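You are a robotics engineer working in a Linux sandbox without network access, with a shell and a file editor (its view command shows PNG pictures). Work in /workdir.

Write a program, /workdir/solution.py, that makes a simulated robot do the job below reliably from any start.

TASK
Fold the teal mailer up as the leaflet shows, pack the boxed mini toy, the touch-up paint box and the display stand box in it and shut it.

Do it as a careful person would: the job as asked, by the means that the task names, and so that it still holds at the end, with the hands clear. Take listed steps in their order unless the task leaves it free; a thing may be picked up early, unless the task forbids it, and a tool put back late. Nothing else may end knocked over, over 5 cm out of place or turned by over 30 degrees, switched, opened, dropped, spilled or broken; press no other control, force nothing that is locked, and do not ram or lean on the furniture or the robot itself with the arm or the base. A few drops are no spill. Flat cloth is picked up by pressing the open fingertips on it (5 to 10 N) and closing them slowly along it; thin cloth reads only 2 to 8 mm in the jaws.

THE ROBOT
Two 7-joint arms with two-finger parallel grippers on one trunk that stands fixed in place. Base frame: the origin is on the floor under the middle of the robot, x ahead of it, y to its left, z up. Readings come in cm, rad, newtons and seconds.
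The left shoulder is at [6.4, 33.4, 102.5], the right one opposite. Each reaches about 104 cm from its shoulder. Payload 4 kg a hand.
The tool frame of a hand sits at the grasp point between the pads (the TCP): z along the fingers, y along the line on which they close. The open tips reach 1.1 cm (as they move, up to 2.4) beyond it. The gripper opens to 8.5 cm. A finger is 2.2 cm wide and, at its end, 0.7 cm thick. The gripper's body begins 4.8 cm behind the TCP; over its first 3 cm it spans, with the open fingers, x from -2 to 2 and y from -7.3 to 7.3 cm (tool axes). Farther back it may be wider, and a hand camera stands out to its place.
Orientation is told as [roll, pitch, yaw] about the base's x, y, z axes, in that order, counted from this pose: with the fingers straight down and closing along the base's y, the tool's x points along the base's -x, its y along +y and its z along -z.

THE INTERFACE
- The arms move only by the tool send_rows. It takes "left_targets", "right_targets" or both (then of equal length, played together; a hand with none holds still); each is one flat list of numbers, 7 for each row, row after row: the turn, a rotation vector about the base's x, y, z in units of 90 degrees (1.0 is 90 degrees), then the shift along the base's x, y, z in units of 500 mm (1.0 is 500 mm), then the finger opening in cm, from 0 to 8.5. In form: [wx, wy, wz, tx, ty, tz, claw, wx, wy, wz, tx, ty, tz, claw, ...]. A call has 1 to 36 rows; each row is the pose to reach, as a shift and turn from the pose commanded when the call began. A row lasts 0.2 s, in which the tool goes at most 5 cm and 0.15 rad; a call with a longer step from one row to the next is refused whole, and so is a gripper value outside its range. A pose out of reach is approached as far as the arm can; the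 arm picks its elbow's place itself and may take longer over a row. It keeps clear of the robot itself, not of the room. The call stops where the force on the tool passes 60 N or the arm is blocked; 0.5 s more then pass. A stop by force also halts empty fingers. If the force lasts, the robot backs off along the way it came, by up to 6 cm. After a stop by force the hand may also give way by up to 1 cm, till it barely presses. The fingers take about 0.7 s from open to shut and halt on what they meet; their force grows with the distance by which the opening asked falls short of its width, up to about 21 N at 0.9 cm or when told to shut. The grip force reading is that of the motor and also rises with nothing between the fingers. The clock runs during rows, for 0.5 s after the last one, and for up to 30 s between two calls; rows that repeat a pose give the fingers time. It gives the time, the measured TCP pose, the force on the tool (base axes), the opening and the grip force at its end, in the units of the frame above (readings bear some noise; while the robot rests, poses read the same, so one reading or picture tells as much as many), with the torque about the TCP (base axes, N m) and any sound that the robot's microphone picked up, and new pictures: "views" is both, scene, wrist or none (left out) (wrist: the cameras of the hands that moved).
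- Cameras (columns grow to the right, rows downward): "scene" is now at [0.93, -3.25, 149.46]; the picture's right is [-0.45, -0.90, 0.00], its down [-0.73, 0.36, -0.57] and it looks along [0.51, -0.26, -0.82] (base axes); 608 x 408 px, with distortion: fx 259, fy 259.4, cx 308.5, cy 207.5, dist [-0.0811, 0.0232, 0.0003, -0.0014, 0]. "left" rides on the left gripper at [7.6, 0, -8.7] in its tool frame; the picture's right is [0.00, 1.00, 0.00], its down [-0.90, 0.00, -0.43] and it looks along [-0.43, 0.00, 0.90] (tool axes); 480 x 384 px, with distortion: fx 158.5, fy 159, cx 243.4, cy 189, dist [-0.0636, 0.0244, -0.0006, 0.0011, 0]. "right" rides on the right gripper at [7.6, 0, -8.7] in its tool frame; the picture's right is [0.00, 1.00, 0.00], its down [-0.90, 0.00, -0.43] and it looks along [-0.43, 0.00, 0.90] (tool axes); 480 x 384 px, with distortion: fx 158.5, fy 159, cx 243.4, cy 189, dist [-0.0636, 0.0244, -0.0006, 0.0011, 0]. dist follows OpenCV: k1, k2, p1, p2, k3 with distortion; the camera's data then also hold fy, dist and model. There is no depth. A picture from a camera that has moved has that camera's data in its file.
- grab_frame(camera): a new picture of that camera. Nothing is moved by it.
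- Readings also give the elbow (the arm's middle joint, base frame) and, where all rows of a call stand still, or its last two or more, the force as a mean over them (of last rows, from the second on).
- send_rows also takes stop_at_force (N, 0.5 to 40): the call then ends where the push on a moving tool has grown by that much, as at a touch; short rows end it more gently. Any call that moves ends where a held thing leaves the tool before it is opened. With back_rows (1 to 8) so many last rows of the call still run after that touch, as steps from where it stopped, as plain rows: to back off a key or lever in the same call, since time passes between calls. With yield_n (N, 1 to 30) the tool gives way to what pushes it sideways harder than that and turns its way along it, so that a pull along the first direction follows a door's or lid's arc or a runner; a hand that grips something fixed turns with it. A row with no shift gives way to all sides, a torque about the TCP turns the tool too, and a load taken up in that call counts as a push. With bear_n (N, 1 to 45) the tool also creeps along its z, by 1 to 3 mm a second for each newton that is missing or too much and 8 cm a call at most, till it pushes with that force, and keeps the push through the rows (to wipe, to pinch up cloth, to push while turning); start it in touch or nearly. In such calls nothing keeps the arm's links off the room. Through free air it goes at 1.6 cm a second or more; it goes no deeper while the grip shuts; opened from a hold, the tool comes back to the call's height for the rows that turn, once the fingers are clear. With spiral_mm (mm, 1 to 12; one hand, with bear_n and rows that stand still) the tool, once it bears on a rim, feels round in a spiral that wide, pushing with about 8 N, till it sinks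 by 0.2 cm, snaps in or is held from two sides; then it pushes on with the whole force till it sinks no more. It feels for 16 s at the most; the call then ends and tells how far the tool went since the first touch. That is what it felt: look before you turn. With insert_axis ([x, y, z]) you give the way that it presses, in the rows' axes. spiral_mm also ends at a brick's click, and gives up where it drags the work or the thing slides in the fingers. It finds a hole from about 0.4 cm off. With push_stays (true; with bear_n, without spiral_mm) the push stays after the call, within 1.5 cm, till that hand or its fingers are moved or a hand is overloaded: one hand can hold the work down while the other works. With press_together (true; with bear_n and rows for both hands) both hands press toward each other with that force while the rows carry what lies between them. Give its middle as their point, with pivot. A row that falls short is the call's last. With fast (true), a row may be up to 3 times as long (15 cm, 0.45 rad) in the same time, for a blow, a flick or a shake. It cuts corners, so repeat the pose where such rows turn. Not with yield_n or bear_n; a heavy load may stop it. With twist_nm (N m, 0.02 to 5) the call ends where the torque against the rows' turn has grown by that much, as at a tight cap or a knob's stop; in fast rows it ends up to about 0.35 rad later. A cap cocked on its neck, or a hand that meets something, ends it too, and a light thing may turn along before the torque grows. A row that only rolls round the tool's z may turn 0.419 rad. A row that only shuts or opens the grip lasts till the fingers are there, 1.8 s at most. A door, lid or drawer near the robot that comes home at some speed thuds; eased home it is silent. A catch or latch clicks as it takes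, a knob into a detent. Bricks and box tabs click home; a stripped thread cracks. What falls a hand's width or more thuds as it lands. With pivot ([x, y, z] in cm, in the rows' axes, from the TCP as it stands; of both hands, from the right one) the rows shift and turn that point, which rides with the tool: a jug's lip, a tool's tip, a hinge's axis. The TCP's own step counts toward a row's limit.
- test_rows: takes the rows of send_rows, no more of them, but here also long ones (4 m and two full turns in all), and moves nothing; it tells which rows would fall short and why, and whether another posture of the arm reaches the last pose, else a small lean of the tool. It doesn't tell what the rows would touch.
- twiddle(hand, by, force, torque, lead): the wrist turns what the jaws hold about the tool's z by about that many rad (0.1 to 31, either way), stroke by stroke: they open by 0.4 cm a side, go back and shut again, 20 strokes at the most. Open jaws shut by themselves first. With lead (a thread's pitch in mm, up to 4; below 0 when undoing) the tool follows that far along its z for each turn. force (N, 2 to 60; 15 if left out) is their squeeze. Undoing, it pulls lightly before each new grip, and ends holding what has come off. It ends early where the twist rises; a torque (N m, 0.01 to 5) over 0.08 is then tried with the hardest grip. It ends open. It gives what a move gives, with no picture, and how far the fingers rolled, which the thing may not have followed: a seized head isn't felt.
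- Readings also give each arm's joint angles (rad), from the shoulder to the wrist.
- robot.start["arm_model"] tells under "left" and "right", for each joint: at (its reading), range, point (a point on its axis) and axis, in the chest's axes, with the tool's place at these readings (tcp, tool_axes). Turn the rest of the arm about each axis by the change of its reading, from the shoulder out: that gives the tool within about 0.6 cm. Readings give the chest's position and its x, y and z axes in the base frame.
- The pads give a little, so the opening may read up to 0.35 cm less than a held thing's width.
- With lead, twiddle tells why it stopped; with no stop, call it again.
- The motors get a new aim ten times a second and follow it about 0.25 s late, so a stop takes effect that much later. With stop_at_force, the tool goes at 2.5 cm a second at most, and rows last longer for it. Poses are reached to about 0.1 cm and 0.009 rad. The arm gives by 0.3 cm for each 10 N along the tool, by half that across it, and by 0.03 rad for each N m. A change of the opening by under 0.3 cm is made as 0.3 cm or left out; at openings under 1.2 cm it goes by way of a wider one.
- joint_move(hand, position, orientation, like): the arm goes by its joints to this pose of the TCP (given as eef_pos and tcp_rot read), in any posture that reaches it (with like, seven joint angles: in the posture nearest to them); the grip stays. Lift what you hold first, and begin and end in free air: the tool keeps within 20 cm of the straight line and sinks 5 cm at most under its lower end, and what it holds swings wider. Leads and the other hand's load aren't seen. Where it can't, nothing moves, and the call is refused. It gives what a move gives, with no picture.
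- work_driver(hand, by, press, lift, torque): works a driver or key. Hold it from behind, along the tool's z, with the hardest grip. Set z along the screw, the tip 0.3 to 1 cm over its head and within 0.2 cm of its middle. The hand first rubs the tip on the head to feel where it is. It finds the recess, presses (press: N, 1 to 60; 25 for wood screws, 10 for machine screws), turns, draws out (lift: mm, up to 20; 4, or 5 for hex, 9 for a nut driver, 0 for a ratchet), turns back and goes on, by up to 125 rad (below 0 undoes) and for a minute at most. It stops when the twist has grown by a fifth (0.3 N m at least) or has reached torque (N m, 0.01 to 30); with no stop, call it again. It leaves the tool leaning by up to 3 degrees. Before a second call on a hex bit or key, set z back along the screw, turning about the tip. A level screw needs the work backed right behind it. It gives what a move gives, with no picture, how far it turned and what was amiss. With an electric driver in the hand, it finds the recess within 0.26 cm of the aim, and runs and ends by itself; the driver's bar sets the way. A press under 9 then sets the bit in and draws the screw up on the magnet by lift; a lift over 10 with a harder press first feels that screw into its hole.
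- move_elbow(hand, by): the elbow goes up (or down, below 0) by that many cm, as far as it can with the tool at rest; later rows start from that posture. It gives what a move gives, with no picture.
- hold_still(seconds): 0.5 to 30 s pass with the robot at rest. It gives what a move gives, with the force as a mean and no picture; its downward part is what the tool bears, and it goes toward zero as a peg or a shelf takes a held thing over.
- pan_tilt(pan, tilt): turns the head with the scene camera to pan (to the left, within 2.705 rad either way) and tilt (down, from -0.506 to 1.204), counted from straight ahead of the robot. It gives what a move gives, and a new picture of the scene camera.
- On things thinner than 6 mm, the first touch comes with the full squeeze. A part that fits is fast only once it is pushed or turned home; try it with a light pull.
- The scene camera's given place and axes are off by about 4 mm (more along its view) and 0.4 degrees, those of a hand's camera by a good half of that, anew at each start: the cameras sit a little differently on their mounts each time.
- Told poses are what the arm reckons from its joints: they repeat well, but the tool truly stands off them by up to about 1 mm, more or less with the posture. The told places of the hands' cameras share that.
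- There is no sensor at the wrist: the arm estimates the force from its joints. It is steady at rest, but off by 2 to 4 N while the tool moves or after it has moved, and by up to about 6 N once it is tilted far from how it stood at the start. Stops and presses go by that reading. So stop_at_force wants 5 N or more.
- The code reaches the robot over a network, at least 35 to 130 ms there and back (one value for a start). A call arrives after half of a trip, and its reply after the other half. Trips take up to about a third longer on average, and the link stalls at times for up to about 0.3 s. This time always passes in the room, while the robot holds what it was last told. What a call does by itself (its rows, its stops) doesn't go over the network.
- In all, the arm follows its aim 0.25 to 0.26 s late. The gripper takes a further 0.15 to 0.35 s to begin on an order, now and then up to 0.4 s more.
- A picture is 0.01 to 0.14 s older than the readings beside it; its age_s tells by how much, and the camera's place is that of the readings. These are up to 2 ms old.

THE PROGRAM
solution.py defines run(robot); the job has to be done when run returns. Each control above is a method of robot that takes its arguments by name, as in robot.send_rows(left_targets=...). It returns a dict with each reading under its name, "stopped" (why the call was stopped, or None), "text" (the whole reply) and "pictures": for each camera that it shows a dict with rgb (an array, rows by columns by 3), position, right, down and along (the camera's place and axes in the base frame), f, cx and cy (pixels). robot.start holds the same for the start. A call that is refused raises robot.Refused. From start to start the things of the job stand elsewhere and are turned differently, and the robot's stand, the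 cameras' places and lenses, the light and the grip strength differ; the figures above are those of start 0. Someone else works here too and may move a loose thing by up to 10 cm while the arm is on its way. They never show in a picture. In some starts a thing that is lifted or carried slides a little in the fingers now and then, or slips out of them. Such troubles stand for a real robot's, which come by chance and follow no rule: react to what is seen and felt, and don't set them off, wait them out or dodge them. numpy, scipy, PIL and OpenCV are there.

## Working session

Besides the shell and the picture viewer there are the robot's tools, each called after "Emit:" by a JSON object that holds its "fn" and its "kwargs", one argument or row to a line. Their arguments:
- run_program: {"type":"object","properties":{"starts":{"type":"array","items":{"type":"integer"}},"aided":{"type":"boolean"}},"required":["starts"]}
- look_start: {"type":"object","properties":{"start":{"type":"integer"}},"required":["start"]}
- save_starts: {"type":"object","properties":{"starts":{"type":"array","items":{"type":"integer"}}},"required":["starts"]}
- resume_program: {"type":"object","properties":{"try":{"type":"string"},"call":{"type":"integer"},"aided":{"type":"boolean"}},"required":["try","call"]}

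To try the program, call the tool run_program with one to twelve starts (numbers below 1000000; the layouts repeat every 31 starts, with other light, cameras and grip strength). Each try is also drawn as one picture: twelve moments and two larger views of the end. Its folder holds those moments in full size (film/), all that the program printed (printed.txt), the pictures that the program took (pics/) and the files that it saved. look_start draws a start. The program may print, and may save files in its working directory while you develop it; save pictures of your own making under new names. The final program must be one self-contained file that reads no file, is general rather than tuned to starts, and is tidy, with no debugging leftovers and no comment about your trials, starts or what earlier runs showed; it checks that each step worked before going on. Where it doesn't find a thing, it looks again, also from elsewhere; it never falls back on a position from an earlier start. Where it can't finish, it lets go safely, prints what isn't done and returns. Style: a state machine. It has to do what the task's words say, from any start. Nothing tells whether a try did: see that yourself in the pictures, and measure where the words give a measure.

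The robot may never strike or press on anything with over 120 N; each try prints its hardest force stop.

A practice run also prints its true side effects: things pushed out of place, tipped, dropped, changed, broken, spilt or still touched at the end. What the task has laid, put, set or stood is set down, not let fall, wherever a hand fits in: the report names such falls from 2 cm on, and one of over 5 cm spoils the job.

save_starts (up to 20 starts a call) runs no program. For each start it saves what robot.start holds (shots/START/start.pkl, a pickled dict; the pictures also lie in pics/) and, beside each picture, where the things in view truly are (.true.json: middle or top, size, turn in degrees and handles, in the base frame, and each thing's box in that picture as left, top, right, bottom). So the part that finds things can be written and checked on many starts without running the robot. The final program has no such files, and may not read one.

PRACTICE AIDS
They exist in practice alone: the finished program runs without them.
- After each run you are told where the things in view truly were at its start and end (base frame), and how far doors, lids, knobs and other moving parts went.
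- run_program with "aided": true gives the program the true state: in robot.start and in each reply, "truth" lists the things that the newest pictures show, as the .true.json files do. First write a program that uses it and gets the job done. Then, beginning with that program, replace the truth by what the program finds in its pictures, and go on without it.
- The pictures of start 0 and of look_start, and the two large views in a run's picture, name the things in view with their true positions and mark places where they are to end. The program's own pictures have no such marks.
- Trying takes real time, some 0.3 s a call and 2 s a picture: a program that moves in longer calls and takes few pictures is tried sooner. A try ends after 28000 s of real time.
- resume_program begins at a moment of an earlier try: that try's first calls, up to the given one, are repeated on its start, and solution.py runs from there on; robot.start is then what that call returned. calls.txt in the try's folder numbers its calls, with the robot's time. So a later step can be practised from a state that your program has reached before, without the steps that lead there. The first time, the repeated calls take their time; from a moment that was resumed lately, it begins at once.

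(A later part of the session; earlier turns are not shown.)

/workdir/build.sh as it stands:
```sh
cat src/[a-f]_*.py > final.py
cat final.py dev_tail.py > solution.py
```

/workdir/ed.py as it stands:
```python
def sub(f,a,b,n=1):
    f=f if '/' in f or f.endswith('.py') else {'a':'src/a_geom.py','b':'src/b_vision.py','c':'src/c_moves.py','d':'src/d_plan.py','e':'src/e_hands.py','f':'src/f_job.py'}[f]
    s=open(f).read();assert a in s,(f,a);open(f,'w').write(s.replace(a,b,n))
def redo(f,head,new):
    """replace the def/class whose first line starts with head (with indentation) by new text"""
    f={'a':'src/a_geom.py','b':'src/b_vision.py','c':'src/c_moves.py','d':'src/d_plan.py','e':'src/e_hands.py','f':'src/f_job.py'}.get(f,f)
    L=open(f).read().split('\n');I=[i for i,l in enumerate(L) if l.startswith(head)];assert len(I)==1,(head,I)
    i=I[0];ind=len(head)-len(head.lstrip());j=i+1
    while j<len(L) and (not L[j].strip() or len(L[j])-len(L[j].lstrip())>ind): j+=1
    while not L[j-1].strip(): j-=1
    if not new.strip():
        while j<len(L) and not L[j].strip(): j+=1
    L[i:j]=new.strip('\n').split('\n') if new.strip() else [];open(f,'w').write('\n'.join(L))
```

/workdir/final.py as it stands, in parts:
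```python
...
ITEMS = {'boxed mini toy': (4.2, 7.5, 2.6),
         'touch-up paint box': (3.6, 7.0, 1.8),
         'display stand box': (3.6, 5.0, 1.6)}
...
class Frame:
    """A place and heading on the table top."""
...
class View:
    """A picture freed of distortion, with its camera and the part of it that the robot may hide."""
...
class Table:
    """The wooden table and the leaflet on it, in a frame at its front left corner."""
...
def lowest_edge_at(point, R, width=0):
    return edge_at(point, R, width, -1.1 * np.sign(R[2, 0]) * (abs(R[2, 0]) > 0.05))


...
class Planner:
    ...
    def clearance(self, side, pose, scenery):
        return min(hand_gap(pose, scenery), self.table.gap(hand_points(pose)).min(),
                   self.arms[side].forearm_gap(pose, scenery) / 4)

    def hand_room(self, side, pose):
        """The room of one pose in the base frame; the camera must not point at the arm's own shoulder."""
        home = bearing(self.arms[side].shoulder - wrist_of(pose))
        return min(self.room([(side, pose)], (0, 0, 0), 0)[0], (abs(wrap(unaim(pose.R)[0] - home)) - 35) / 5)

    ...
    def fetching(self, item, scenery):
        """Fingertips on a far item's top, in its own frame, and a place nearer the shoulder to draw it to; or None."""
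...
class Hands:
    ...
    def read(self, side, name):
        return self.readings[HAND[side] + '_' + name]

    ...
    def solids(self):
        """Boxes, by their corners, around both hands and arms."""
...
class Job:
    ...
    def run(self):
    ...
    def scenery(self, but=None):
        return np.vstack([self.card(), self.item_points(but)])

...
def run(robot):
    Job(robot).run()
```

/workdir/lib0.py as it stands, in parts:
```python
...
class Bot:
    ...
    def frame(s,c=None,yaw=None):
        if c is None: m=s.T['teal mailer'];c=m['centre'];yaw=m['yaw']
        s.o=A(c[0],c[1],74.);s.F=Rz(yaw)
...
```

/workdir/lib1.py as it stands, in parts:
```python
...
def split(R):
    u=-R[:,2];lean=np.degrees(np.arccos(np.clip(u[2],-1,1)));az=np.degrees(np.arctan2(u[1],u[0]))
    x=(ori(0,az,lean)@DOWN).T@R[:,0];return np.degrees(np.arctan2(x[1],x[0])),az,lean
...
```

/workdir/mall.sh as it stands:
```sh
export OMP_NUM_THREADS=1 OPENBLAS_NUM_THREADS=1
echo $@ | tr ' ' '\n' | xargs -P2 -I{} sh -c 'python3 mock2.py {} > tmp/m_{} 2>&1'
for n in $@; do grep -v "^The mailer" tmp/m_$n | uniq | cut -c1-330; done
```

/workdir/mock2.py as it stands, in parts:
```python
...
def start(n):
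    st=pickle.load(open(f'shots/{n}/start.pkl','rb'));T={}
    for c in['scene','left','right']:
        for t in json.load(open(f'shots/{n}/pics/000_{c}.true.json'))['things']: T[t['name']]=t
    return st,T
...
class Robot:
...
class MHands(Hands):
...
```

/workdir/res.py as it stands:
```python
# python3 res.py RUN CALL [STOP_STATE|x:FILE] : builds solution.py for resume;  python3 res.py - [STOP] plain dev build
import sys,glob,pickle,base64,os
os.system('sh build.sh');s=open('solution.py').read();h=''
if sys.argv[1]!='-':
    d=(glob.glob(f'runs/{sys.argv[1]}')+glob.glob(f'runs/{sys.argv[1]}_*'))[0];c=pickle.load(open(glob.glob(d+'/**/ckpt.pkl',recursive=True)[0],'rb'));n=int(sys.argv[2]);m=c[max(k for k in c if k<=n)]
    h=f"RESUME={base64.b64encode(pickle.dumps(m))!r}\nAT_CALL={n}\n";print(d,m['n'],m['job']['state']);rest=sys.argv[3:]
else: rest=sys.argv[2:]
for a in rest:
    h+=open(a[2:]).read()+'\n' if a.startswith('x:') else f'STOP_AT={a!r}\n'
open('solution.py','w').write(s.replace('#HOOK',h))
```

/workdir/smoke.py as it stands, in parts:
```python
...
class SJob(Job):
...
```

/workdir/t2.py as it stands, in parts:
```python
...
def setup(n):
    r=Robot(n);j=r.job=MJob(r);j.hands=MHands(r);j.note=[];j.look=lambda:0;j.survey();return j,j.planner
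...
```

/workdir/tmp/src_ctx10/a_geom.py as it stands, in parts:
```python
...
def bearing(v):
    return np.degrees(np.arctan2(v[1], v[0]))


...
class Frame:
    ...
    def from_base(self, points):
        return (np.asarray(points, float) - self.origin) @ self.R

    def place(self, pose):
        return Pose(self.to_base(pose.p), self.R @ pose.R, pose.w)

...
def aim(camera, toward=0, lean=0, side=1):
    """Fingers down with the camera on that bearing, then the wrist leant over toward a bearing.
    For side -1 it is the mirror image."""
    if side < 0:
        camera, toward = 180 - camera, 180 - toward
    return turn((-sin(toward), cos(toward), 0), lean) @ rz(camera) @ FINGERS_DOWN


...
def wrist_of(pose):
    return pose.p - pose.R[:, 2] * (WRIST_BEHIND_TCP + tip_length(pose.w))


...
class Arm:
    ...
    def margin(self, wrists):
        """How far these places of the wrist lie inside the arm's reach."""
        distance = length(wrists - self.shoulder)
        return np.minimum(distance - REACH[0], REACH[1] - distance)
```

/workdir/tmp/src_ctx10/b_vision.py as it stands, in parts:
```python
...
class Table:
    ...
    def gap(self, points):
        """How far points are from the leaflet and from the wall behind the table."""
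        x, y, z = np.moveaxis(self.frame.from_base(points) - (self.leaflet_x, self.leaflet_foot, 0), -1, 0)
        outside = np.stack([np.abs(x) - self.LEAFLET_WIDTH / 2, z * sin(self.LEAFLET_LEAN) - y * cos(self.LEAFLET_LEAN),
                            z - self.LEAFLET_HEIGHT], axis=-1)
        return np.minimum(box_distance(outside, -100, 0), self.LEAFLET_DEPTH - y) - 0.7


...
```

```bash
cd /workdir && cat smoke.py; cat lay.py | head -30; sed -n 60,260p src/a_geom.py
```

```text
# offline smoke test with the real vision code on crude rendered pictures:  python3 smoke.py N
exec(open('mock2.py').read().split("exec(compile(open('mockjob.py')")[0])
COL={'boxed mini toy':(215,110,35),'touch-up paint box':(120,60,160),'display stand box':(215,190,60)}
def grab_frame(s,camera):
    j=s.job;pic=dict(s.start['pictures'][camera]);pic['dist']=[0]*5
    if camera!='scene':
        p,R=s.cmd[camera];pic.update(position=p+R@(7.6,0,-8.7),right=R@(0,1,0),down=R@(-.902,0,-.432),along=R@(-.432,0,.902))
    v=View(pic,[]);img=np.full(pic['rgb'].shape,110,np.uint8);t=s.table
    def draw(P,c):
        P=np.vstack([np.linspace(a,b,12) for a in P for b in P]);P=P[(P-v.position)@v.axes[2]>2]
        if len(P)>2: cv2.fillConvexPoly(img,cv2.convexHull((np.clip(v.project(P),-4000,4000)*16).astype(np.int32)),c,cv2.LINE_AA,4)
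    draw(t.frame.to_base(box_corners((0,0,-2.5),(t.width,t.depth,0))),(200,148,86));draw(t.leaflet,(235,235,235))
    L=[(o,(30,140,150)) for o in mailer_outlines(*s.world())]+[(f.to_base(item_corners(ITEMS[k])),COL[k]) for k,f in s.items.items()]
    for o,c in sorted(L,key=lambda e:-length(e[0].mean(0)-v.position)): draw(o,c)
    pic['rgb']=img;return {'pictures':{camera:pic}}
Robot.grab_frame=grab_frame
real=ear_angles
class SJob(Job):
    def look(s):
        s.robot.now=s.frame if s.state!='survey' else s.robot.now[0],{**s.robot.now[1],**{k:v for k,v in s.angles.items()},'rocked':0};return Job.look(s)
    def pick(s,name,grasp):
        s.picking=name;Job.pick(s,name,grasp);s.picking=None;s.held=name;del s.robot.items[name]
    def put_down(s,*a,**k):
        if s.carried:
            g=s.carried;side=g.side;p=s.hands.sent[side];s.robot.items[s.held]=Frame(*p.p[:2],unaim(p.R)[0]-unaim(g.pose.R)[0])
        return Job.put_down(s,*a,**k)
    def drag(s,side,a,b):
        shift=b.origin-a.origin
        if s.state!='overhang':
            k=min(s.robot.items,key=lambda k:length(s.robot.items[k].origin-s.hands.sent[side].p));f=s.robot.items[k];s.robot.items[k]=Frame(*(f.origin+shift)[:2],f.yaw)
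        Job.drag(s,side,a,b)
    def ears(s):
        global ear_angles
        real(s.seen,s.frame,s.angles);ear_angles=lambda v,f,a:{e:a.get(e,0) for e in product(('front ear','back ear'),SIDES)};return Job.ears(s)
    def lock(s,side):
        Job.lock(s,side);return True
def main(n):
    r=Robot(n);j=r.job=SJob(r);j.hands=MHands(r);j.note=[];m=r.T['teal mailer'];r.now=Frame(*m['centre'][:2],m['yaw']),{}
    r.world=lambda:r.now;r.items={k:Frame(*r.T[k]['centre'][:2],r.T[k]['yaw']) for k in ITEMS}
    r.table=Table(View(r.start['pictures']['scene'],j.hands.solids()),r.now[0]);t0=time.time()
    j.run();print(n,f'calls {r.n} cpu {time.time()-t0:.0f}s',dict(j.tries))
for n in sys.argv[1:]: main(int(n))
import sys
exec(open('mock2.py').read().split("if __name__")[0])
def draw(j,S=3.2,title=''):
    im=np.full((int(105*S),int(150*S),3),255,np.uint8)
    px=lambda p:np.round(np.c_[(65-np.atleast_2d(p)[:,1]),(112-np.atleast_2d(p)[:,0])]*S).astype(np.int32)
    t=j.table;cv2.fillPoly(im,[px(t.frame.to_base([(0,0,0),(t.width,0,0),(t.width,t.depth,0),(0,t.depth,0)]))],(235,215,170))
    cv2.fillConvexPoly(im,cv2.convexHull(px(t.leaflet)),(170,170,170))
    for o in mailer_outlines(j.first[1],{}): cv2.fillConvexPoly(im,cv2.convexHull(px(o)),(60,170,170))
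    for fr,c in[(getattr(j,'edge',None),(0,0,255))]+[(p,(200,0,0)) for p in j.places]:
        if fr:
            for k,o in zip(PANELS,mailer_outlines(fr,{})):
                if k=='base' or k[0] in('outer','inner') or (c[2] and k in('front','lid','flap')): cv2.polylines(im,[px(o)],True,c,1)
    for (k,c) in zip(ITEMS,[(255,100,0),(150,0,200),(220,200,0)]):
        cv2.fillConvexPoly(im,cv2.convexHull(px(j.first[0][k].frame.to_base(item_corners(ITEMS[k])))),c)
        cv2.polylines(im,[cv2.convexHull(px(j.true[k].frame.to_base(item_corners(ITEMS[k]))))],True,c,2)
    for s in SIDES:
        c=px(j.hands.arms[s].shoulder)[0];cv2.circle(im,tuple(map(int,c)),int(72*S),(200,200,255),1)
    cv2.putText(im,title,(5,22),0,.8,(0,0,0),2);cv2.rectangle(im,(0,0),im.shape[1::-1],(0,0,0));return im
if __name__=='__main__':
    from dev import sheet
    ims=[]
    for n in range(31):
        r=Robot(n);j=r.job=MJob(r);j.hands=MHands(r);j.look=lambda:0;j.survey();ims.append(draw(j,2.2,str(n)))
    sheet(ims,'tmp/a.png',6)
    return np.eye(3) + sin(angle) * k + (1 - cos(angle)) * k @ k


def rx(angle):
    return turn((1, 0, 0), angle)


def ry(angle):
    return turn((0, 1, 0), angle)


def rz(angle):
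    return turn((0, 0, 1), angle)


def rotvec(matrix):
    return Rotation.from_matrix(matrix).as_rotvec()


def box_corners(low, high):
    return vec(list(product(*zip(low, high))))


def box_distance(points, low, high):
    """Signed distance of points from an axis-parallel box."""
    gap = np.maximum(np.subtract(low, points), np.subtract(points, high))
    return length(np.maximum(gap, 0)) + np.minimum(gap.max(axis=-1), 0)


# A hand's pose: the point between its fingertips, its axes and its opening.
Pose = namedtuple('Pose', 'p R w')


class Frame:
    """A place and heading on the table top."""

    def __init__(self, x, y, yaw):
        self.x, self.y, self.yaw = x, y, yaw
        self.origin = vec(x, y, TABLE_Z)
        self.R = rz(yaw)

    def to_base(self, points):
        return np.asarray(points, float) @ self.R.T + self.origin

    def from_base(self, points):
        return (np.asarray(points, float) - self.origin) @ self.R

    def place(self, pose):
        return Pose(self.to_base(pose.p), self.R @ pose.R, pose.w)

    def moved(self, dx, dy, dyaw=0):
        return Frame(*self.to_base((dx, dy, 0))[:2], self.yaw + dyaw)

    def toward(self, other, share):
        x, y, _ = self.origin + share * (other.origin - self.origin)
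        return Frame(x, y, self.yaw + share * wrap(other.yaw - self.yaw))

    def apart(self, other, radius=10):
        """How far a point at this radius goes from one frame to the other, at most."""
        return length(self.origin - other.origin) + radius * np.radians(abs(wrap(self.yaw - other.yaw)))


# ---------------------------------------------------------------- the mailer

def rectangle(x0, x1, y0, y1):
    return [(x0, y0), (x1, y0), (x1, y1), (x0, y1)]


def cut_blank():
    """For each panel: its parent, a point of its crease, the way it points from there, its outline."""
    flap = [(7.7, 24.3), (7.7, 28.5), (7.2, 29.5), (6.2, 29.9)]
    wing = [(8.2, 12.5), (9.9, 13.1), (11.5, 14.4), (12.8, 16.1), (13.6, 17.9), (13.6, 21.6), (8.2, 23.5)]
    ear = [(9, 6.45), (14.7, 6.45), (14.7, 10.75), (12, 12.25), (9, 12.25)]
    panels = {'base': (None, None, None, rectangle(-9.3, 9.3, -6.15, 6.15)),
              'front': ('base', (0, -6.15), (0, -1), rectangle(-9, 9, -12.4, -6.15)),
              'back': ('base', (0, 6.15), (0, 1), rectangle(-9, 9, 6.15, 12.4)),
              'lid': ('back', (0, 12.4), (0, 1), rectangle(-8.2, 8.2, 12.4, 24.3)),
              'flap': ('lid', (0, 24.3), (0, 1), flap + [(-x, y) for x, y in flap[::-1]])}
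    for s in SIDES:
        for name, parent, x, outline in (
                ('front ear', 'front', 9, [(x, -y) for x, y in ear]),
                ('back ear', 'back', 9, ear),
                ('outer', 'base', 9.3, rectangle(9.3, 15.65, -6.15, 6.15)),
                ('top', ('outer', s), 15.65, rectangle(15.65, 16.3, -5.9, 5.9)),
                ('inner', ('top', s), 16.3, [(16.3, -5.8), (22.52, -5.6), (22.52, 5.6), (16.3, 5.8)]),
                ('wing', 'lid', 8.2, wing)):
            panels[name, s] = (parent, (s * x, 0), (s, 0), vec(outline) * (s, 1))
    return {name: (*panel[:3], np.c_[panel[3], np.full(len(panel[3]), HALF_CARD)])
            for name, panel in panels.items()}


HALF_CARD = 0.125
PANELS = cut_blank()


def fold(angles):
    """The outlines of all panels, in the mailer's frame, with the creases at these angles.
    With 'rocked', the blank lies on its back wall and lid, and its base stands off the table."""
    rock, back = rx(-angles.get('back', 0) * angles.get('rocked', 0)), vec(0, 6.15, HALF_CARD)
    placed, outlines = {None: (rock, back - rock @ back)}, {}
    for name, (parent, hinge, way, outline) in PANELS.items():
        R, t = placed[parent]
        if angles.get(name):
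            point, bend = vec(*hinge, HALF_CARD), turn((way[1], -way[0], 0), angles[name])
            R, t = R @ bend, t + R @ (point - bend @ point)
        placed[name] = R, t
        outlines[name] = outline @ R.T + t
    return outlines


def cover(outline, step=1.0):
    """Points all over a convex outline."""
    middle, points = outline.mean(axis=0), []
    rings = int(length(outline - middle).max() / step / 1.5) + 1
    for ring in np.arange(1, rings + 1) / rings:
        corners = middle + ring * (outline - middle)
        for a, b in zip(corners, np.roll(corners, -1, axis=0)):
            points.append(np.linspace(a, b, int(length(b - a) / step) + 1, endpoint=False))
    return np.vstack(points + [middle])


def item_corners(size):
    return box_corners((-size[0] / 2, -size[1] / 2, 0), (size[0] / 2, size[1] / 2, size[2]))


# ---------------------------------------------------------------- the robot's body

READING_AXES = np.diag([-1.0, 1.0, -1.0])
FINGERS_DOWN = np.diag([1.0, -1.0, -1.0])
WRIST_BEHIND_TCP = 31.0
REACH = (25.5, 72.5)
EASY_POSTURE = vec(-0.5, 0.6, -0.7, 1.8, -0.3, 0.9, 1.0)


def tip_length(width):
    """How far the fingertips stand out beyond the TCP."""
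    return np.sqrt(5.715 ** 2 - (min(width, 8.5) / 2 - 0.51) ** 2) - 3.215


def tool_axes(roll_pitch_yaw):
    return Rotation.from_euler('xyz', roll_pitch_yaw).as_matrix() @ READING_AXES


def aim(camera, toward=0, lean=0, side=1):
    """Fingers down with the camera on that bearing, then the wrist leant over toward a bearing.
    For side -1 it is the mirror image."""
    if side < 0:
        camera, toward = 180 - camera, 180 - toward
    return turn((-sin(toward), cos(toward), 0), lean) @ rz(camera) @ FINGERS_DOWN


def unaim(R):
    """The camera's bearing and the lean, as a level vector, of a hand's axes."""
    toward, lean = bearing(-R[:, 2]), np.degrees(np.arccos(np.clip(-R[2, 2], -1, 1)))
    return bearing(turn((-sin(toward), cos(toward), 0), -lean) @ R[:, 0]), lean * vec(cos(toward), sin(toward))


def wrist_of(pose):
    return pose.p - pose.R[:, 2] * (WRIST_BEHIND_TCP + tip_length(pose.w))


def hand_boxes(width):
    """Boxes around the parts of a hand, in tool axes from the fingertips: (lows, highs)."""
    half, parts = width / 2, []
    for x, y0, y1, u0, u1 in ((1.1, half, half + 0.7, 0, 0.7), (1.1, half, half + 1.3, 0.7, 4),
                              (2, half, min(7.3, half + 3.3), 4, 5.6),
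                              (2, 0.6 * half, np.clip(half + 3.3, 4.9, 7.3), 5.6, 7.2)):
        parts += [(-x, x, y0, y1, u0, u1), (-x, x, -y1, -y0, u0, u1)]
    knuckle = 6.3 + min(1, half / 3)
    parts += [(-2, 2, -knuckle, knuckle, 7.2, 11), (-3.75, 3.75, -4.2, 4.2, 9, 15), (-6, -3, -2.5, 2.5, 10, 15),
              (3, 9.5, -2.3, 2.3, 10, 14), (0, 8, -4.5, 4.5, 15, 19.5), (-4.5, 4.5, -4.5, 4.5, 15, 35)]
    x0, x1, y0, y1, u0, u1 = vec(parts).T
    return np.c_[x0, y0, -u1], np.c_[x1, y1, -u0]


BOX_GRID = vec(list(product((0, 0.5, 1), (0, 0.5, 1), (0, 0.25, 0.5, 0.75, 1))))


def hand_points(pose):
    """Points on each box of a hand: boxes by points by 3."""
    low, high = hand_boxes(pose.w)
    return (low[:, None] + BOX_GRID * (high - low)[:, None]) @ pose.R.T + pose.p


def hand_gap(pose, points):
    local = (points - pose.p) @ pose.R
    local = local[length(local + (0, 0, 15)) < 28]
    return box_distance(local[:, None], *hand_boxes(pose.w)).min() if len(local) else 20.0


def load_gap(pose, points):
    """How far points are from an item in the fingers, however it is turned."""
    offset = points - pose.p
    return np.maximum(length(offset[:, :2]) - 4.3, np.abs(offset[:, 2]) - 1.5).min()


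class Arm:
    """Kinematics of one arm, in the base frame."""

    def __init__(self, start, hand):
        model, chest = start['arm_model'][hand], vec(start['chest position'])
```

```bash
cd /workdir && cat > tmp/s19.py <<'E'
import sys;sys.argv=['x']
exec(open('smoke.py').read())
n=19
r=Robot(n);j=r.job=SJob(r);j.hands=MHands(r);j.note=[];m=r.T['teal mailer'];r.now=Frame(*m['centre'][:2],m['yaw']),{}
r.world=lambda:r.now;r.items={k:Frame(*r.T[k]['centre'][:2],r.T[k]['yaw']) for k in ITEMS}
r.table=Table(View(r.start['pictures']['scene'],j.hands.solids()),r.now[0])
F=lambda f:'(%.0f %.0f %.0f)'%(f.x,f.y,f.yaw)
print(F(r.now[0]),{k:F(f) for k,f in r.items.items()})
for nm in ('park','fetch','carry_mailer'):
    def w(nm=nm,o=getattr(j,nm)):
        def f(*a):
            x=o(*a);print(j.state,nm,a[0] if isinstance(a[0],str) else F(a[0]),x,{k.split()[-2]:F(f) for k,f in r.items.items()});return x
        return f
    setattr(j,nm,w())
j.TRIES=dict(j.TRIES,pack=0)
j.run();print(j.table.frame.origin,j.table.frame.yaw,j.table.width,j.table.depth,j.table.leaflet.round()[[0,-1]],{k:F(i.frame) for k,i in j.items.items()})
pickle.dump((j.items,j.frame,j.angles),open('tmp/s19.pkl','wb'))
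E
OMP_NUM_THREADS=1 python3 tmp/s19.py
```

```text
(52 31 -16) {'boxed mini toy': '(39 53 -16)', 'touch-up paint box': '(79 40 104)', 'display stand box': '(82 63 -123)'}
clear the way park boxed mini toy True {'paint': '(79 40 104)', 'stand': '(82 63 -123)', 'mini': '(28 58 208)'}
clear the way park touch-up paint box True {'stand': '(82 63 -123)', 'mini': '(28 58 208)', 'paint': '(82 40 130)'}
clear the way park display stand box False {'stand': '(82 63 -123)', 'mini': '(28 58 208)', 'paint': '(82 40 130)'}
clear the way fetch display stand box False {'stand': '(82 63 -123)', 'mini': '(28 58 208)', 'paint': '(82 40 130)'}
back wall carry_mailer (43 28 -91) None {'stand': '(82 63 -123)', 'mini': '(28 58 208)', 'paint': '(82 40 130)'}
ears carry_mailer (37 30 -136) None {'stand': '(82 63 -123)', 'mini': '(28 58 208)', 'paint': '(82 40 130)'}
side walls carry_mailer (47 30 -77) None {'stand': '(82 63 -123)', 'mini': '(28 58 208)', 'paint': '(82 40 130)'}
pack park display stand box False {'stand': '(82 63 -123)', 'mini': '(28 58 208)', 'paint': '(82 40 130)'}
pack fetch display stand box False {'stand': '(82 63 -123)', 'mini': '(28 58 208)', 'paint': '(82 40 130)'}
pack: there is no way to take the display stand box
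Not done: pack, lid place, wings, flap, shut
[22.8 14.9 74. ] -0.04367216597895052 65.40873672732283 58.71854281406094 [[ 76.  61.  74.]
 [ 34.  70. 103.]] {'display stand box': '(82 63 61)', 'boxed mini toy': '(28 58 28)', 'touch-up paint box': '(82 40 129)'}
```

```bash
cd /workdir && cat > tmp/f19.py <<'E'
exec(open('t2.py').read().split("if __name__=='__main__':\n    j,P")[0])
j,P=setup(19);name='display stand box';item=j.items[name];print(item.frame.origin,item.frame.yaw,P.table.leaflet.round(1))
sc=j.scenery(name);side=-1
shoulder=item.frame.from_base(P.arms[side].shoulder);home,top=bearing(shoulder),(0,0,item.size[2]-.25)
for off in (0,12,25,40,55):
    o=[]
    for lean in (30,42,55,65):
        p=item.frame.place(lowest_edge_at(top,aim(home+off+180,home+off,lean)));w=wrist_of(p)
        o.append('%.1f(reach %.1f leafw %.1f cam %.1f cl %.1f)'%(P.hand_room(side,p),P.arms[side].margin(w),P.table.gap(w)-6,P.table.gap(p.p+p.R@(5,0,-12))-6,P.clearance(side,p,sc)))
    print(off,*o)
print(P.fetching(item,sc))
E
OMP_NUM_THREADS=1 python3 tmp/f19.py; sed -n 260,313p src/a_geom.py; grep -n "^class Table" -A62 src/b_vision.py
```

```text
[82.3 63.3 74. ] -123.0 [[ 76.4  62.8  74. ]
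 [ 76.4  71.7 103.2]
 [ 34.4  62.8  74. ]
 [ 34.4  71.7 103.2]]
0 0.5(reach 6.2 leafw 8.5 cam 0.5 cl -1.7) -0.3(reach 12.1 leafw 9.1 cam -0.3 cl -2.2) -0.2(reach 16.8 leafw 9.3 cam -0.2 cl -2.2) 0.1(reach 19.0 leafw 9.0 cam 0.1 cl -2.4)
12 0.7(reach 5.8 leafw 11.2 cam 0.7 cl -0.9) 0.4(reach 11.4 leafw 13.0 cam 0.4 cl -1.0) 1.0(reach 16.0 leafw 14.1 cam 1.0 cl -0.8) 1.6(reach 18.0 leafw 14.3 cam 1.6 cl -0.6)
25 0.8(reach 4.4 leafw 13.8 cam 0.8 cl -0.3) 1.2(reach 9.4 leafw 16.6 cam 1.2 cl -0.1) 2.1(reach 13.2 leafw 18.6 cam 2.1 cl 0.6) 3.0(reach 14.9 leafw 19.2 cam 3.0 cl 1.0)
40 1.0(reach 1.8 leafw 16.2 cam 1.0 cl 0.3) 2.0(reach 5.5 leafw 19.7 cam 2.0 cl 1.2) 3.3(reach 8.3 leafw 22.5 cam 3.3 cl 2.0) 4.4(reach 9.2 leafw 23.6 cam 4.4 cl 2.4)
55 -1.6(reach -1.6 leafw 17.7 cam 1.2 cl 1.3) 0.6(reach 0.6 leafw 21.7 cam 2.7 cl 2.3) 2.0(reach 2.0 leafw 24.9 cam 4.4 cl 3.0) 2.1(reach 2.1 leafw 26.3 cam 5.6 cl 2.3)
(Pin(side=-1, pose=Pose(p=array([-0.6,  0.1,  2.3]), R=array([[-0.6,  0.2, -0.8],
       [ 0.1,  1. ,  0.2],
       [ 0.8,  0. , -0.6]]), w=0), depth=0.5), <__main__.Frame object at 0x7ff3e298a350>)
        model, chest = start['arm_model'][hand], vec(start['chest position'])
        self.zero = vec(model['at'])
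        self.low, self.high = vec(model['range']).T
        self.points = vec(model['point']) + chest
        self.axes = vec(model['axis']) / length(vec(model['axis']))[:, None]
        self.tcp = vec(model['tcp']) + chest
        self.R = tool_axes(start[hand + '_tcp_rot'])
        self.shoulder = self.points[1]

    def forward(self, joints):
        """The TCP, the tool's axes, and each joint's place and axis."""
        R, t, places, axes = np.eye(3), np.zeros(3), [], []
        for point, axis, angle in zip(self.points, self.axes, np.degrees(joints - self.zero)):
            places.append(R @ point + t)
            axes.append(R @ axis)
            step = turn(axis, angle)
            R, t = R @ step, t + R @ (point - step @ point)
        return R @ self.tcp + t, R @ self.R, vec(places), vec(axes)

    def inverse(self, pose, joints):
        """Joint angles for a pose, going on from the given ones, and the error that is left."""
        goal, joints = pose.p - pose.R[:, 2] * tip_length(pose.w), vec(joints)
        for attempt in range(25):
            tcp, R, places, axes = self.forward(joints)
            error = np.r_[(goal - tcp) / 30, rotvec(pose.R @ R.T)]
            if attempt and np.abs(error).max() < 2e-3:
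                break
            jacobian = np.vstack([np.cross(axes, tcp - places).T / 30, axes.T])
            ease = 0.1 * (EASY_POSTURE - joints) * (0, 0, 1, 0, 0.5, 0, 0.2) * (attempt < 3)
            step = ease + jacobian.T @ np.linalg.solve(jacobian @ jacobian.T + 2e-3 * np.eye(6), error - jacobian @ ease)
            joints += step / max(1, np.abs(step).max() / 0.4)
            joints[1::2] = np.clip(joints[1::2], self.low[1::2], self.high[1::2])
        return joints, np.abs(error).max()

    def links(self, joints, count=10):
        """Points along the upper arm and the forearm."""
        places = self.forward(vec(joints))[2]
        return np.vstack([np.linspace(places[1], places[3], count), np.linspace(places[3], places[5], count)])

    def forearm_gap(self, pose, points):
        """About how far points are from the forearm, with the elbow up."""
        wrist = wrist_of(pose)
        span, (upper, lower) = length(wrist - self.shoulder), length(np.diff(self.points[1::2], axis=0))
        along = (wrist - self.shoulder) / span
        up = vec(0, 0, 1) - along * along[2]
        foot = (span ** 2 + upper ** 2 - lower ** 2) / (2 * span)
        elbow = self.shoulder + foot * along + 0.8 * np.sqrt(max(0, upper ** 2 - foot ** 2)) * up / length(up)
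        share = np.clip((points - wrist) @ (elbow - wrist) / length(elbow - wrist) ** 2, 0, 1)
        return length(points - wrist - share[:, None] * (elbow - wrist)).min() - 6

    def margin(self, wrists):
        """How far these places of the wrist lie inside the arm's reach."""
        distance = length(wrists - self.shoulder)
        return np.minimum(distance - REACH[0], REACH[1] - distance)
258:class Table:
259-    """The wooden table and the leaflet on it, in a frame at its front left corner."""
260-
261-    THICKNESS = 2.5
262-    LEAFLET_WIDTH, LEAFLET_DEPTH, LEAFLET_HEIGHT, LEAFLET_LEAN = 42, 15.5, 28.5, 17
263-
264-    def __init__(self, view, blank):
265-        near = swell(view.region(mailer_outlines(blank, {})), 4)
266-        wood = swell(shrink(view.wood(), 1), 1)
267-        parts = [part for part in blobs(wood) if (part & near).any()]
268-        if not parts:
269-            raise Trouble('the table is not in sight')
270-        points = view.lift(np.any(parts, axis=0))
271-        points = points[length(points - blank.origin) < 65]
272-        self.frame = Frame(0, 0, self.heading(points, blank.yaw))
273-        local, eye = self.frame.from_base(points), self.frame.from_base(view.position)
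274-        low, high = np.percentile(local, (0.1, 99.9), axis=0)
275-        low += np.maximum(low - eye, 0) * self.THICKNESS / eye[2]
276-        high -= np.maximum(eye - high, 0) * self.THICKNESS / eye[2]
277-        self.frame = self.frame.moved(*low[:2])
278-        self.width, self.depth = (high - low)[:2]
279-        self.find_leaflet(view)
280-
281-    @staticmethod
282-    def heading(points, near):
283-        """The heading for which the most of the table's outline runs along the front and the sides."""
284-        hull = cv2.convexHull(points[:, :2].astype(np.float32))[:, 0]
285-        rim = np.vstack([np.linspace(a, b, int(length(b - a) * 2) + 1) for a, b in zip(hull, np.roll(hull, -1, 0))])
286-
287-        def support(yaw):
288-            x, y = (rim @ rz(yaw)[:2, :2]).T
289-            return np.exp(-np.min([x - x.min(), x.max() - x, y - y.min(), y.max() - y], axis=0)).sum()
290-        return max(near + np.arange(-45, 45, 0.5), key=support)
291-
292-    def find_leaflet(self, view):
293-        """The leaflet is a board that leans back; it shows white where the table would show wood."""
294-        def board(x, foot, height):
295-            return self.frame.to_base([(x + end * self.LEAFLET_WIDTH / 2, foot + along * sin(self.LEAFLET_LEAN),
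296-                                        along * cos(self.LEAFLET_LEAN)) for end in SIDES for along in (0, height)])
297-
298-        def score(values):
299-            return match.score([board(*values, self.LEAFLET_HEIGHT)]) - 2 * abs(values[0] - self.width / 2) - 2 * values[1]
300-        wood = view.wood()
301-        white = (view.saturation < 0.33) & (view.value > 0.8 * np.median(view.value[wood])) & ~view.hidden
302-        top = self.frame.to_base(box_corners((0, 0, 0), (self.width, self.depth, 0)))
303-        match = Match(view, ((1.0 * white - wood) * view.region([top])).astype(np.float32), top, 2)
304-        start = max(product(self.width / 2 + np.arange(-6, 7, 2), self.depth * np.arange(0.6, 0.9, 0.02)), key=score)
305-        self.leaflet_x, self.leaflet_foot = climb(score, start, (1, 1))
306-        self.leaflet = board(self.leaflet_x, self.leaflet_foot - 1, self.LEAFLET_HEIGHT + 2)
307-
308-    def inside(self, points):
309-        """How far points lie inside the table's free top."""
310-        x, y, _ = np.moveaxis(self.frame.from_base(points), -1, 0)
311-        return np.min([x, self.width - x, y, self.leaflet_foot + 8 - y], axis=0)
312-
313-    def gap(self, points):
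314-        """How far points are from the leaflet and from the wall behind the table."""
315-        x, y, z = np.moveaxis(self.frame.from_base(points) - (self.leaflet_x, self.leaflet_foot, 0), -1, 0)
316-        outside = np.stack([np.abs(x) - self.LEAFLET_WIDTH / 2, z * sin(self.LEAFLET_LEAN) - y * cos(self.LEAFLET_LEAN),
317-                            z - self.LEAFLET_HEIGHT], axis=-1)
318-        return np.minimum(box_distance(outside, -100, 0), self.LEAFLET_DEPTH - y) - 0.7
319-
320-
```

View /workdir/shots/19/pics/000_scene.png

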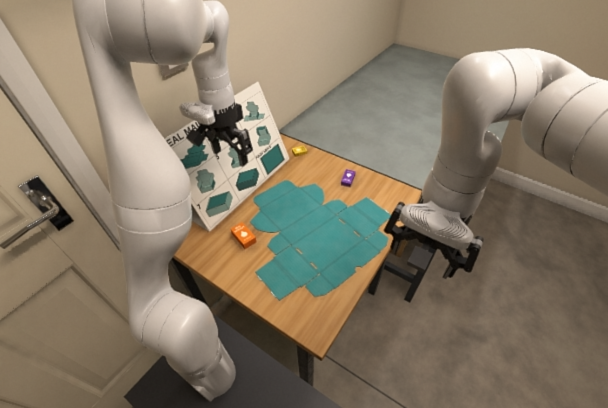

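```bash
cd /workdir && python3 -c "
from ed import *
sub('d','for off in (0, 25, -25) for lean','for off in (0, 25, -25, 42, -42) for lean')
" && sed -i 's/^j.TRIES=.*//' tmp/s19.py && OMP_NUM_THREADS=1 python3 tmp/s19.py | cut -c1-200
```

```text
(52 31 -16) {'boxed mini toy': '(39 53 -16)', 'touch-up paint box': '(79 40 104)', 'display stand box': '(82 63 -123)'}
clear the way park boxed mini toy True {'paint': '(79 40 104)', 'stand': '(82 63 -123)', 'mini': '(28 58 208)'}
clear the way park touch-up paint box True {'stand': '(82 63 -123)', 'mini': '(28 58 208)', 'paint': '(82 40 130)'}
clear the way park display stand box False {'stand': '(82 63 -123)', 'mini': '(28 58 208)', 'paint': '(82 40 130)'}
clear the way fetch display stand box True {'stand': '(80 59 -123)', 'mini': '(28 58 208)', 'paint': '(82 40 130)'}
clear the way park display stand box True {'mini': '(28 58 208)', 'paint': '(82 40 130)', 'stand': '(80 54 50)'}
back wall carry_mailer (43 28 -91) None {'mini': '(28 58 208)', 'paint': '(82 40 130)', 'stand': '(80 54 50)'}
ears carry_mailer (37 30 -136) None {'mini': '(28 58 208)', 'paint': '(82 40 130)', 'stand': '(80 54 50)'}
side walls carry_mailer (47 30 -77) None {'mini': '(28 58 208)', 'paint': '(82 40 130)', 'stand': '(80 54 50)'}
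lid place carry_mailer (41 28 -122) None {'stand': '(47 28 103)', 'paint': '(46 32 103)', 'mini': '(47 30 -77)'}
The mailer is folded, packed and shut.
[22.8 14.9 74. ] -0.04367216597895052 65.40873672732283 58.71854281406094 [[ 76.  61.  74.]
 [ 34.  70. 103.]] {}
```

```bash
cd /workdir && python3 res.py - && (nohup sh mall.sh $(seq 0 30) > tmp/mall.txt 2>&1 &)
```

```text
(no output)
```

Emit:
{"fn": "run_program", "kwargs": {
  "starts": [19,42,44,36,26,27,28,29,30,39],
  "aided": true
}}

```text
start 19: the program ran to its end; ended at 678 s after 301 calls; force stops 0; side effects: pressed on panel door with the arm or base; picture: runs/058_start19/film.png
truly, at the start (base frame, cm): teal mailer middle [51.7, 31.3, 74.1], turned -16.0 degrees; boxed mini toy middle [38.9, 53.4, 75.3], turned -16.0 degrees; teal mailer inside top [51.8, 31.7, 74.3], turned -16.0 degrees; touch-up paint box middle [79.0, 39.9, 74.9], turned 104.0 degrees; display stand box middle [82.3, 63.3, 74.8], turned -123.0 degrees; mailer leaflet middle [55.6, 71.6, 88.2], turned 1.0 degrees; teal mailer left lid wing middle [46.6, 52.0, 74.1], turned to 0.0 degrees (shut 90.0, open 0.0); light switch rocker middle [50.0, 78.3, 119.3], turned to 7.0 degrees (shut -7.0, open 7.0); teal mailer left back ear middle [42.9, 43.4, 74.1], turned to 0.0 degrees (shut 90.0, open 0.0); teal mailer lid middle [56.7, 49.1, 74.1], turned to -0.0 degrees (shut 90.0, open 0.0); teal mailer tuck flap middle [59.1, 57.5, 74.1], turned to -0.0 degrees (shut 90.0, open 0.0); teal mailer back wall middle [54.2, 40.3, 74.1], turned to -0.0 degrees (shut 90.0, open 0.0); teal mailer left wall top middle [36.3, 35.7, 74.1], turned to 0.0 degrees (shut 90.0, open 0.0); teal mailer left outer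 wall middle [39.7, 34.7, 74.1], turned to 0.0 degrees (shut 90.0, open 0.0); teal mailer left inner wall middle [33.0, 36.6, 74.1], turned to 0.0 degrees (shut 90.0, open 0.0); teal mailer left front ear middle [37.9, 25.7, 74.1], turned to -0.0 degrees (shut 90.0, open 0.0)
truly, at the end (base frame, cm): teal mailer middle [41.3, 35.1, 74.1], turned -94.0 degrees; boxed mini toy middle [30.3, 58.2, 75.3], turned 25.0 degrees; teal mailer inside top [41.7, 35.1, 74.3], turned -94.0 degrees; touch-up paint box middle [82.3, 40.4, 74.9], turned 60.0 degrees; display stand box middle [82.3, 63.3, 74.8], turned -123.0 degrees; teal mailer right lid wing middle [47.7, 24.1, 86.5], turned to 1.4 degrees (shut 90.0, open 0.0); teal mailer left front ear middle [35.2, 47.3, 77.1], turned to -1.4 degrees (shut 90.0, open 0.0); teal mailer right back ear middle [44.7, 24.4, 77.4], turned to 57.5 degrees (shut 90.0, open 0.0); teal mailer front wall middle [34.4, 35.6, 77.2], turned to 76.5 degrees (shut 90.0, open 0.0); teal mailer right inner wall middle [39.9, 15.8, 74.2], turned to -0.0 degrees (shut 90.0, open 0.0); teal mailer tuck flap middle [49.3, 34.6, 95.1], turned to -0.0 degrees (shut 90.0, open 0.0); teal mailer right wall top middle [40.2, 19.2, 74.2], turned to -0.0 degrees (shut 90.0, open 0.0); teal mailer lid middle [48.5, 34.6, 86.4], turned to 0.4 degrees (shut 90.0, open 0.0); teal mailer right outer wall middle [40.4, 22.7, 74.2], turned to 0.0 degrees (shut 90.0, open 0.0); teal mailer left outer wall middle [42.2, 47.6, 74.2], turned to 0.0 degrees (shut 90.0, open 0.0); teal mailer left lid wing middle [49.3, 45.2, 86.5], turned to 0.2 degrees (shut 90.0, open 0.0)
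truly, parts that move: teal mailer left lid wing turns from 90 (shut) to 0 (open) degrees: 0 at the start, 0 to 0.2 on the way, 0.2 at the end; light switch rocker turns from -7 (shut) to 7 (open) degrees: 7 at the start, 7 to 7 on the way, 7 at the end; teal mailer left back ear turns from 90 (shut) to 0 (open) degrees: 0 at the start, -49.2 to 0.1 on the way, -22.3 at the end; teal mailer lid turns from 90 (shut) to 0 (open) degrees: -0 at the start, -0.1 to 1.2 on the way, 0.4 at the end; teal mailer tuck flap turns from 90 (shut) to 0 (open) degrees: -0 at the start, -0 to -0 on the way, -0 at the end; teal mailer back wall turns from 90 (shut) to 0 (open) degrees: -0 at the start, -0 to 153.7 on the way, 84.6 at the end; teal mailer left wall top turns from 90 (shut) to 0 (open) degrees: 0 at the start, -0.5 to 0 on the way, -0.4 at the end; teal mailer left outer wall turns from 90 (shut) to 0 (open) degrees: 0 at the start, -0.1 to 2.2 on the way, 0 at the end
: stopped in row 2 (left hand): the arm was blocked (upper arm on something outside); the commanded pose is now the measured one
ears: stopped in row 1 (left hand): the arm was blocked (upper arm on something outside); the commanded pose is now the measured one
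recovering: stopped in row 1 (left hand): the arm was blocked (upper arm on something outside); the commanded pose is now the measured one
recovering: stopped in row 1 (left hand): the arm was blocked (upper arm on something outside); the commanded pose is now the measured one
ears: stopped in row 2 (left hand): the arm was blocked (upper arm on something outside); the commanded pose is now the measured one
recovering: stopped in row 1 (left hand): the arm was blocked (upper arm on something outside); the commanded pose is now the measured one
recovering: stopped in row 1 (left hand): the arm was blocked (upper arm on something outside); the commanded pose is now the measured one
ears: stopped in row 2 (left hand): the arm was blocked (upper arm on something outside); the commanded pose is now the measured one
recovering: stopped in row 3 (left hand): the arm was blocked (upper arm on something outside); the commanded pose is now the measured one
recovering: stopped in row 2 (left hand): the arm was blocked (upper arm on something outside); the commanded pose is now the measured one
ears: stopped in row 1 (left hand): the arm was blocked (upper arm on something outside); the commanded pose is now the measured one
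recovering: stopped in row 1 (left hand): the arm was blocked (upper arm on something outside); the commanded pose is now the measured one
recovering: stopped in row 2 (left hand): the arm was blocked (upper arm on something outside); the commanded pose is now the measured one
ears: stopped in row 2 (left hand): the arm was blocked (upper arm on something outside); the commanded pose is now the measured one
recovering: stopped in row 2 (left hand): the arm was blocked (upper arm on something outside); the commanded pose is now the measured one
recovering: stopped in row 2 (left hand): the arm was blocked (upper arm on something outside); the commanded pose is now the measured one
ears: stopped in row 2 (left hand): the arm was blocked (upper arm on something outside); the commanded pose is now the measured one
recovering: a hand fell short of its goal
ears: a hand fell short of its goal
recovering: a hand fell short of its goal
Not done: ears, side walls, pack, lid place, wings, flap, shut

start 42: the program ran to its end; ended at 990 s after 404 calls; force stops 1, the hardest at 60 N; side effects: none; picture: runs/058_start42/film.png
truly, at the start (base frame, cm): teal mailer middle [44.8, -46.8, 74.1], turned -102.0 degrees; boxed mini toy middle [63.2, -27.3, 75.3], turned -119.0 degrees; teal mailer inside top [45.2, -46.8, 74.3], turned -102.0 degrees; touch-up paint box middle [55.1, -70.1, 74.9], turned -132.0 degrees; display stand box middle [78.4, -65.7, 74.8], turned -155.0 degrees; teal mailer right outer wall middle [42.3, -59.0, 74.1], turned to 0.0 degrees (shut 90.0, open 0.0); teal mailer right wall top middle [41.6, -62.4, 74.1], turned to 0.0 degrees (shut 90.0, open 0.0); teal mailer front wall middle [35.7, -44.9, 74.1], turned to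 0.0 degrees (shut 90.0, open 0.0); teal mailer back wall middle [53.9, -48.6, 74.1], turned to -0.0 degrees (shut 90.0, open 0.0); teal mailer right back ear middle [51.4, -60.1, 74.1], turned to 0.0 degrees (shut 90.0, open 0.0); teal mailer right front ear middle [33.5, -56.4, 74.1], turned to -0.0 degrees (shut 90.0, open 0.0); teal mailer right inner wall middle [40.9, -65.8, 74.1], turned to 0.0 degrees (shut 90.0, open 0.0); teal mailer left inner wall middle [48.7, -27.7, 74.1], turned to 0.0 degrees (shut 90.0, open 0.0); teal mailer left outer wall middle [47.3, -34.5, 74.1], turned to 0.0 degrees (shut 90.0, open 0.0); teal mailer lid middle [62.9, -50.5, 74.1], turned to -0.0 degrees (shut 90.0, open 0.0); teal mailer right lid wing middle [60.9, -60.8, 74.1], turned to 0.0 degrees (shut 90.0, open 0.0)
truly, at the end (base frame, cm): teal mailer right wall top middle [45.7, -39.0, 80.4], turned to 93.7 degrees (shut 90.0, open 0.0); teal mailer left wall top middle [46.3, -21.0, 80.4], turned to 94.7 degrees (shut 90.0, open 0.0); teal mailer right lid wing middle [45.6, -38.3, 78.2], turned to 88.9 degrees (shut 90.0, open 0.0); teal mailer right outer wall middle [45.7, -39.4, 77.3], turned to 89.6 degrees (shut 90.0, open 0.0); teal mailer right inner wall middle [45.8, -38.7, 77.3], turned to 85.7 degrees (shut 90.0, open 0.0); teal mailer left outer wall middle [46.3, -20.7, 77.3], turned to 89.6 degrees (shut 90.0, open 0.0); teal mailer left lid wing middle [46.1, -21.7, 78.2], turned to 88.0 degrees (shut 90.0, open 0.0); teal mailer left inner wall middle [46.3, -21.3, 77.3], turned to 85.6 degrees (shut 90.0, open 0.0); teal mailer tuck flap middle [40.1, -29.8, 77.9], turned to 92.0 degrees (shut 90.0, open 0.0); teal mailer front wall middle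 [39.8, -29.8, 77.3], turned to 89.2 degrees (shut 90.0, open 0.0); teal mailer lid middle [46.0, -30.0, 80.6], turned to 87.5 degrees (shut 90.0, open 0.0); teal mailer back wall middle [52.1, -30.2, 77.3], turned to 91.2 degrees (shut 90.0, open 0.0); mailer leaflet middle [86.7, -39.7, 88.2], turned -89.0 degrees
truly, parts that move: teal mailer right outer wall turns from 90 (shut) to 0 (open) degrees: 0 at the start, -0.1 to 90 on the way, 89.6 at the end; teal mailer right wall top turns from 90 (shut) to 0 (open) degrees: 0 at the start, -0.5 to 95.1 on the way, 93.7 at the end; teal mailer front wall turns from 90 (shut) to 0 (open) degrees: 0 at the start, 0 to 121.8 on the way, 89.2 at the end; teal mailer back wall turns from 90 (shut) to 0 (open) degrees: -0 at the start, -0 to 152 on the way, 91.2 at the end; teal mailer right back ear turns from 90 (shut) to 0 (open) degrees: 0 at the start, -43.7 to 142.8 on the way, 89.5 at the end; teal mailer right front ear turns from 90 (shut) to 0 (open) degrees: -0 at the start, -0.8 to 144.9 on the way, 89.5 at the end; teal mailer right inner wall turns from 90 (shut) to 0 (open) degrees: 0 at the start, 0 to 107.6 on the way, 85.7 at the end; teal mailer left inner wall turns from 90 (shut) to 0 (open) degrees: 0 at the start, 0 to 109.5 on the way, 85.6 at the end
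The mailer is folded, packed and shut.

start 44: the program ran to its end; ended at 922 s after 404 calls; force stops 0; side effects: none; picture: runs/058_start44/film.png
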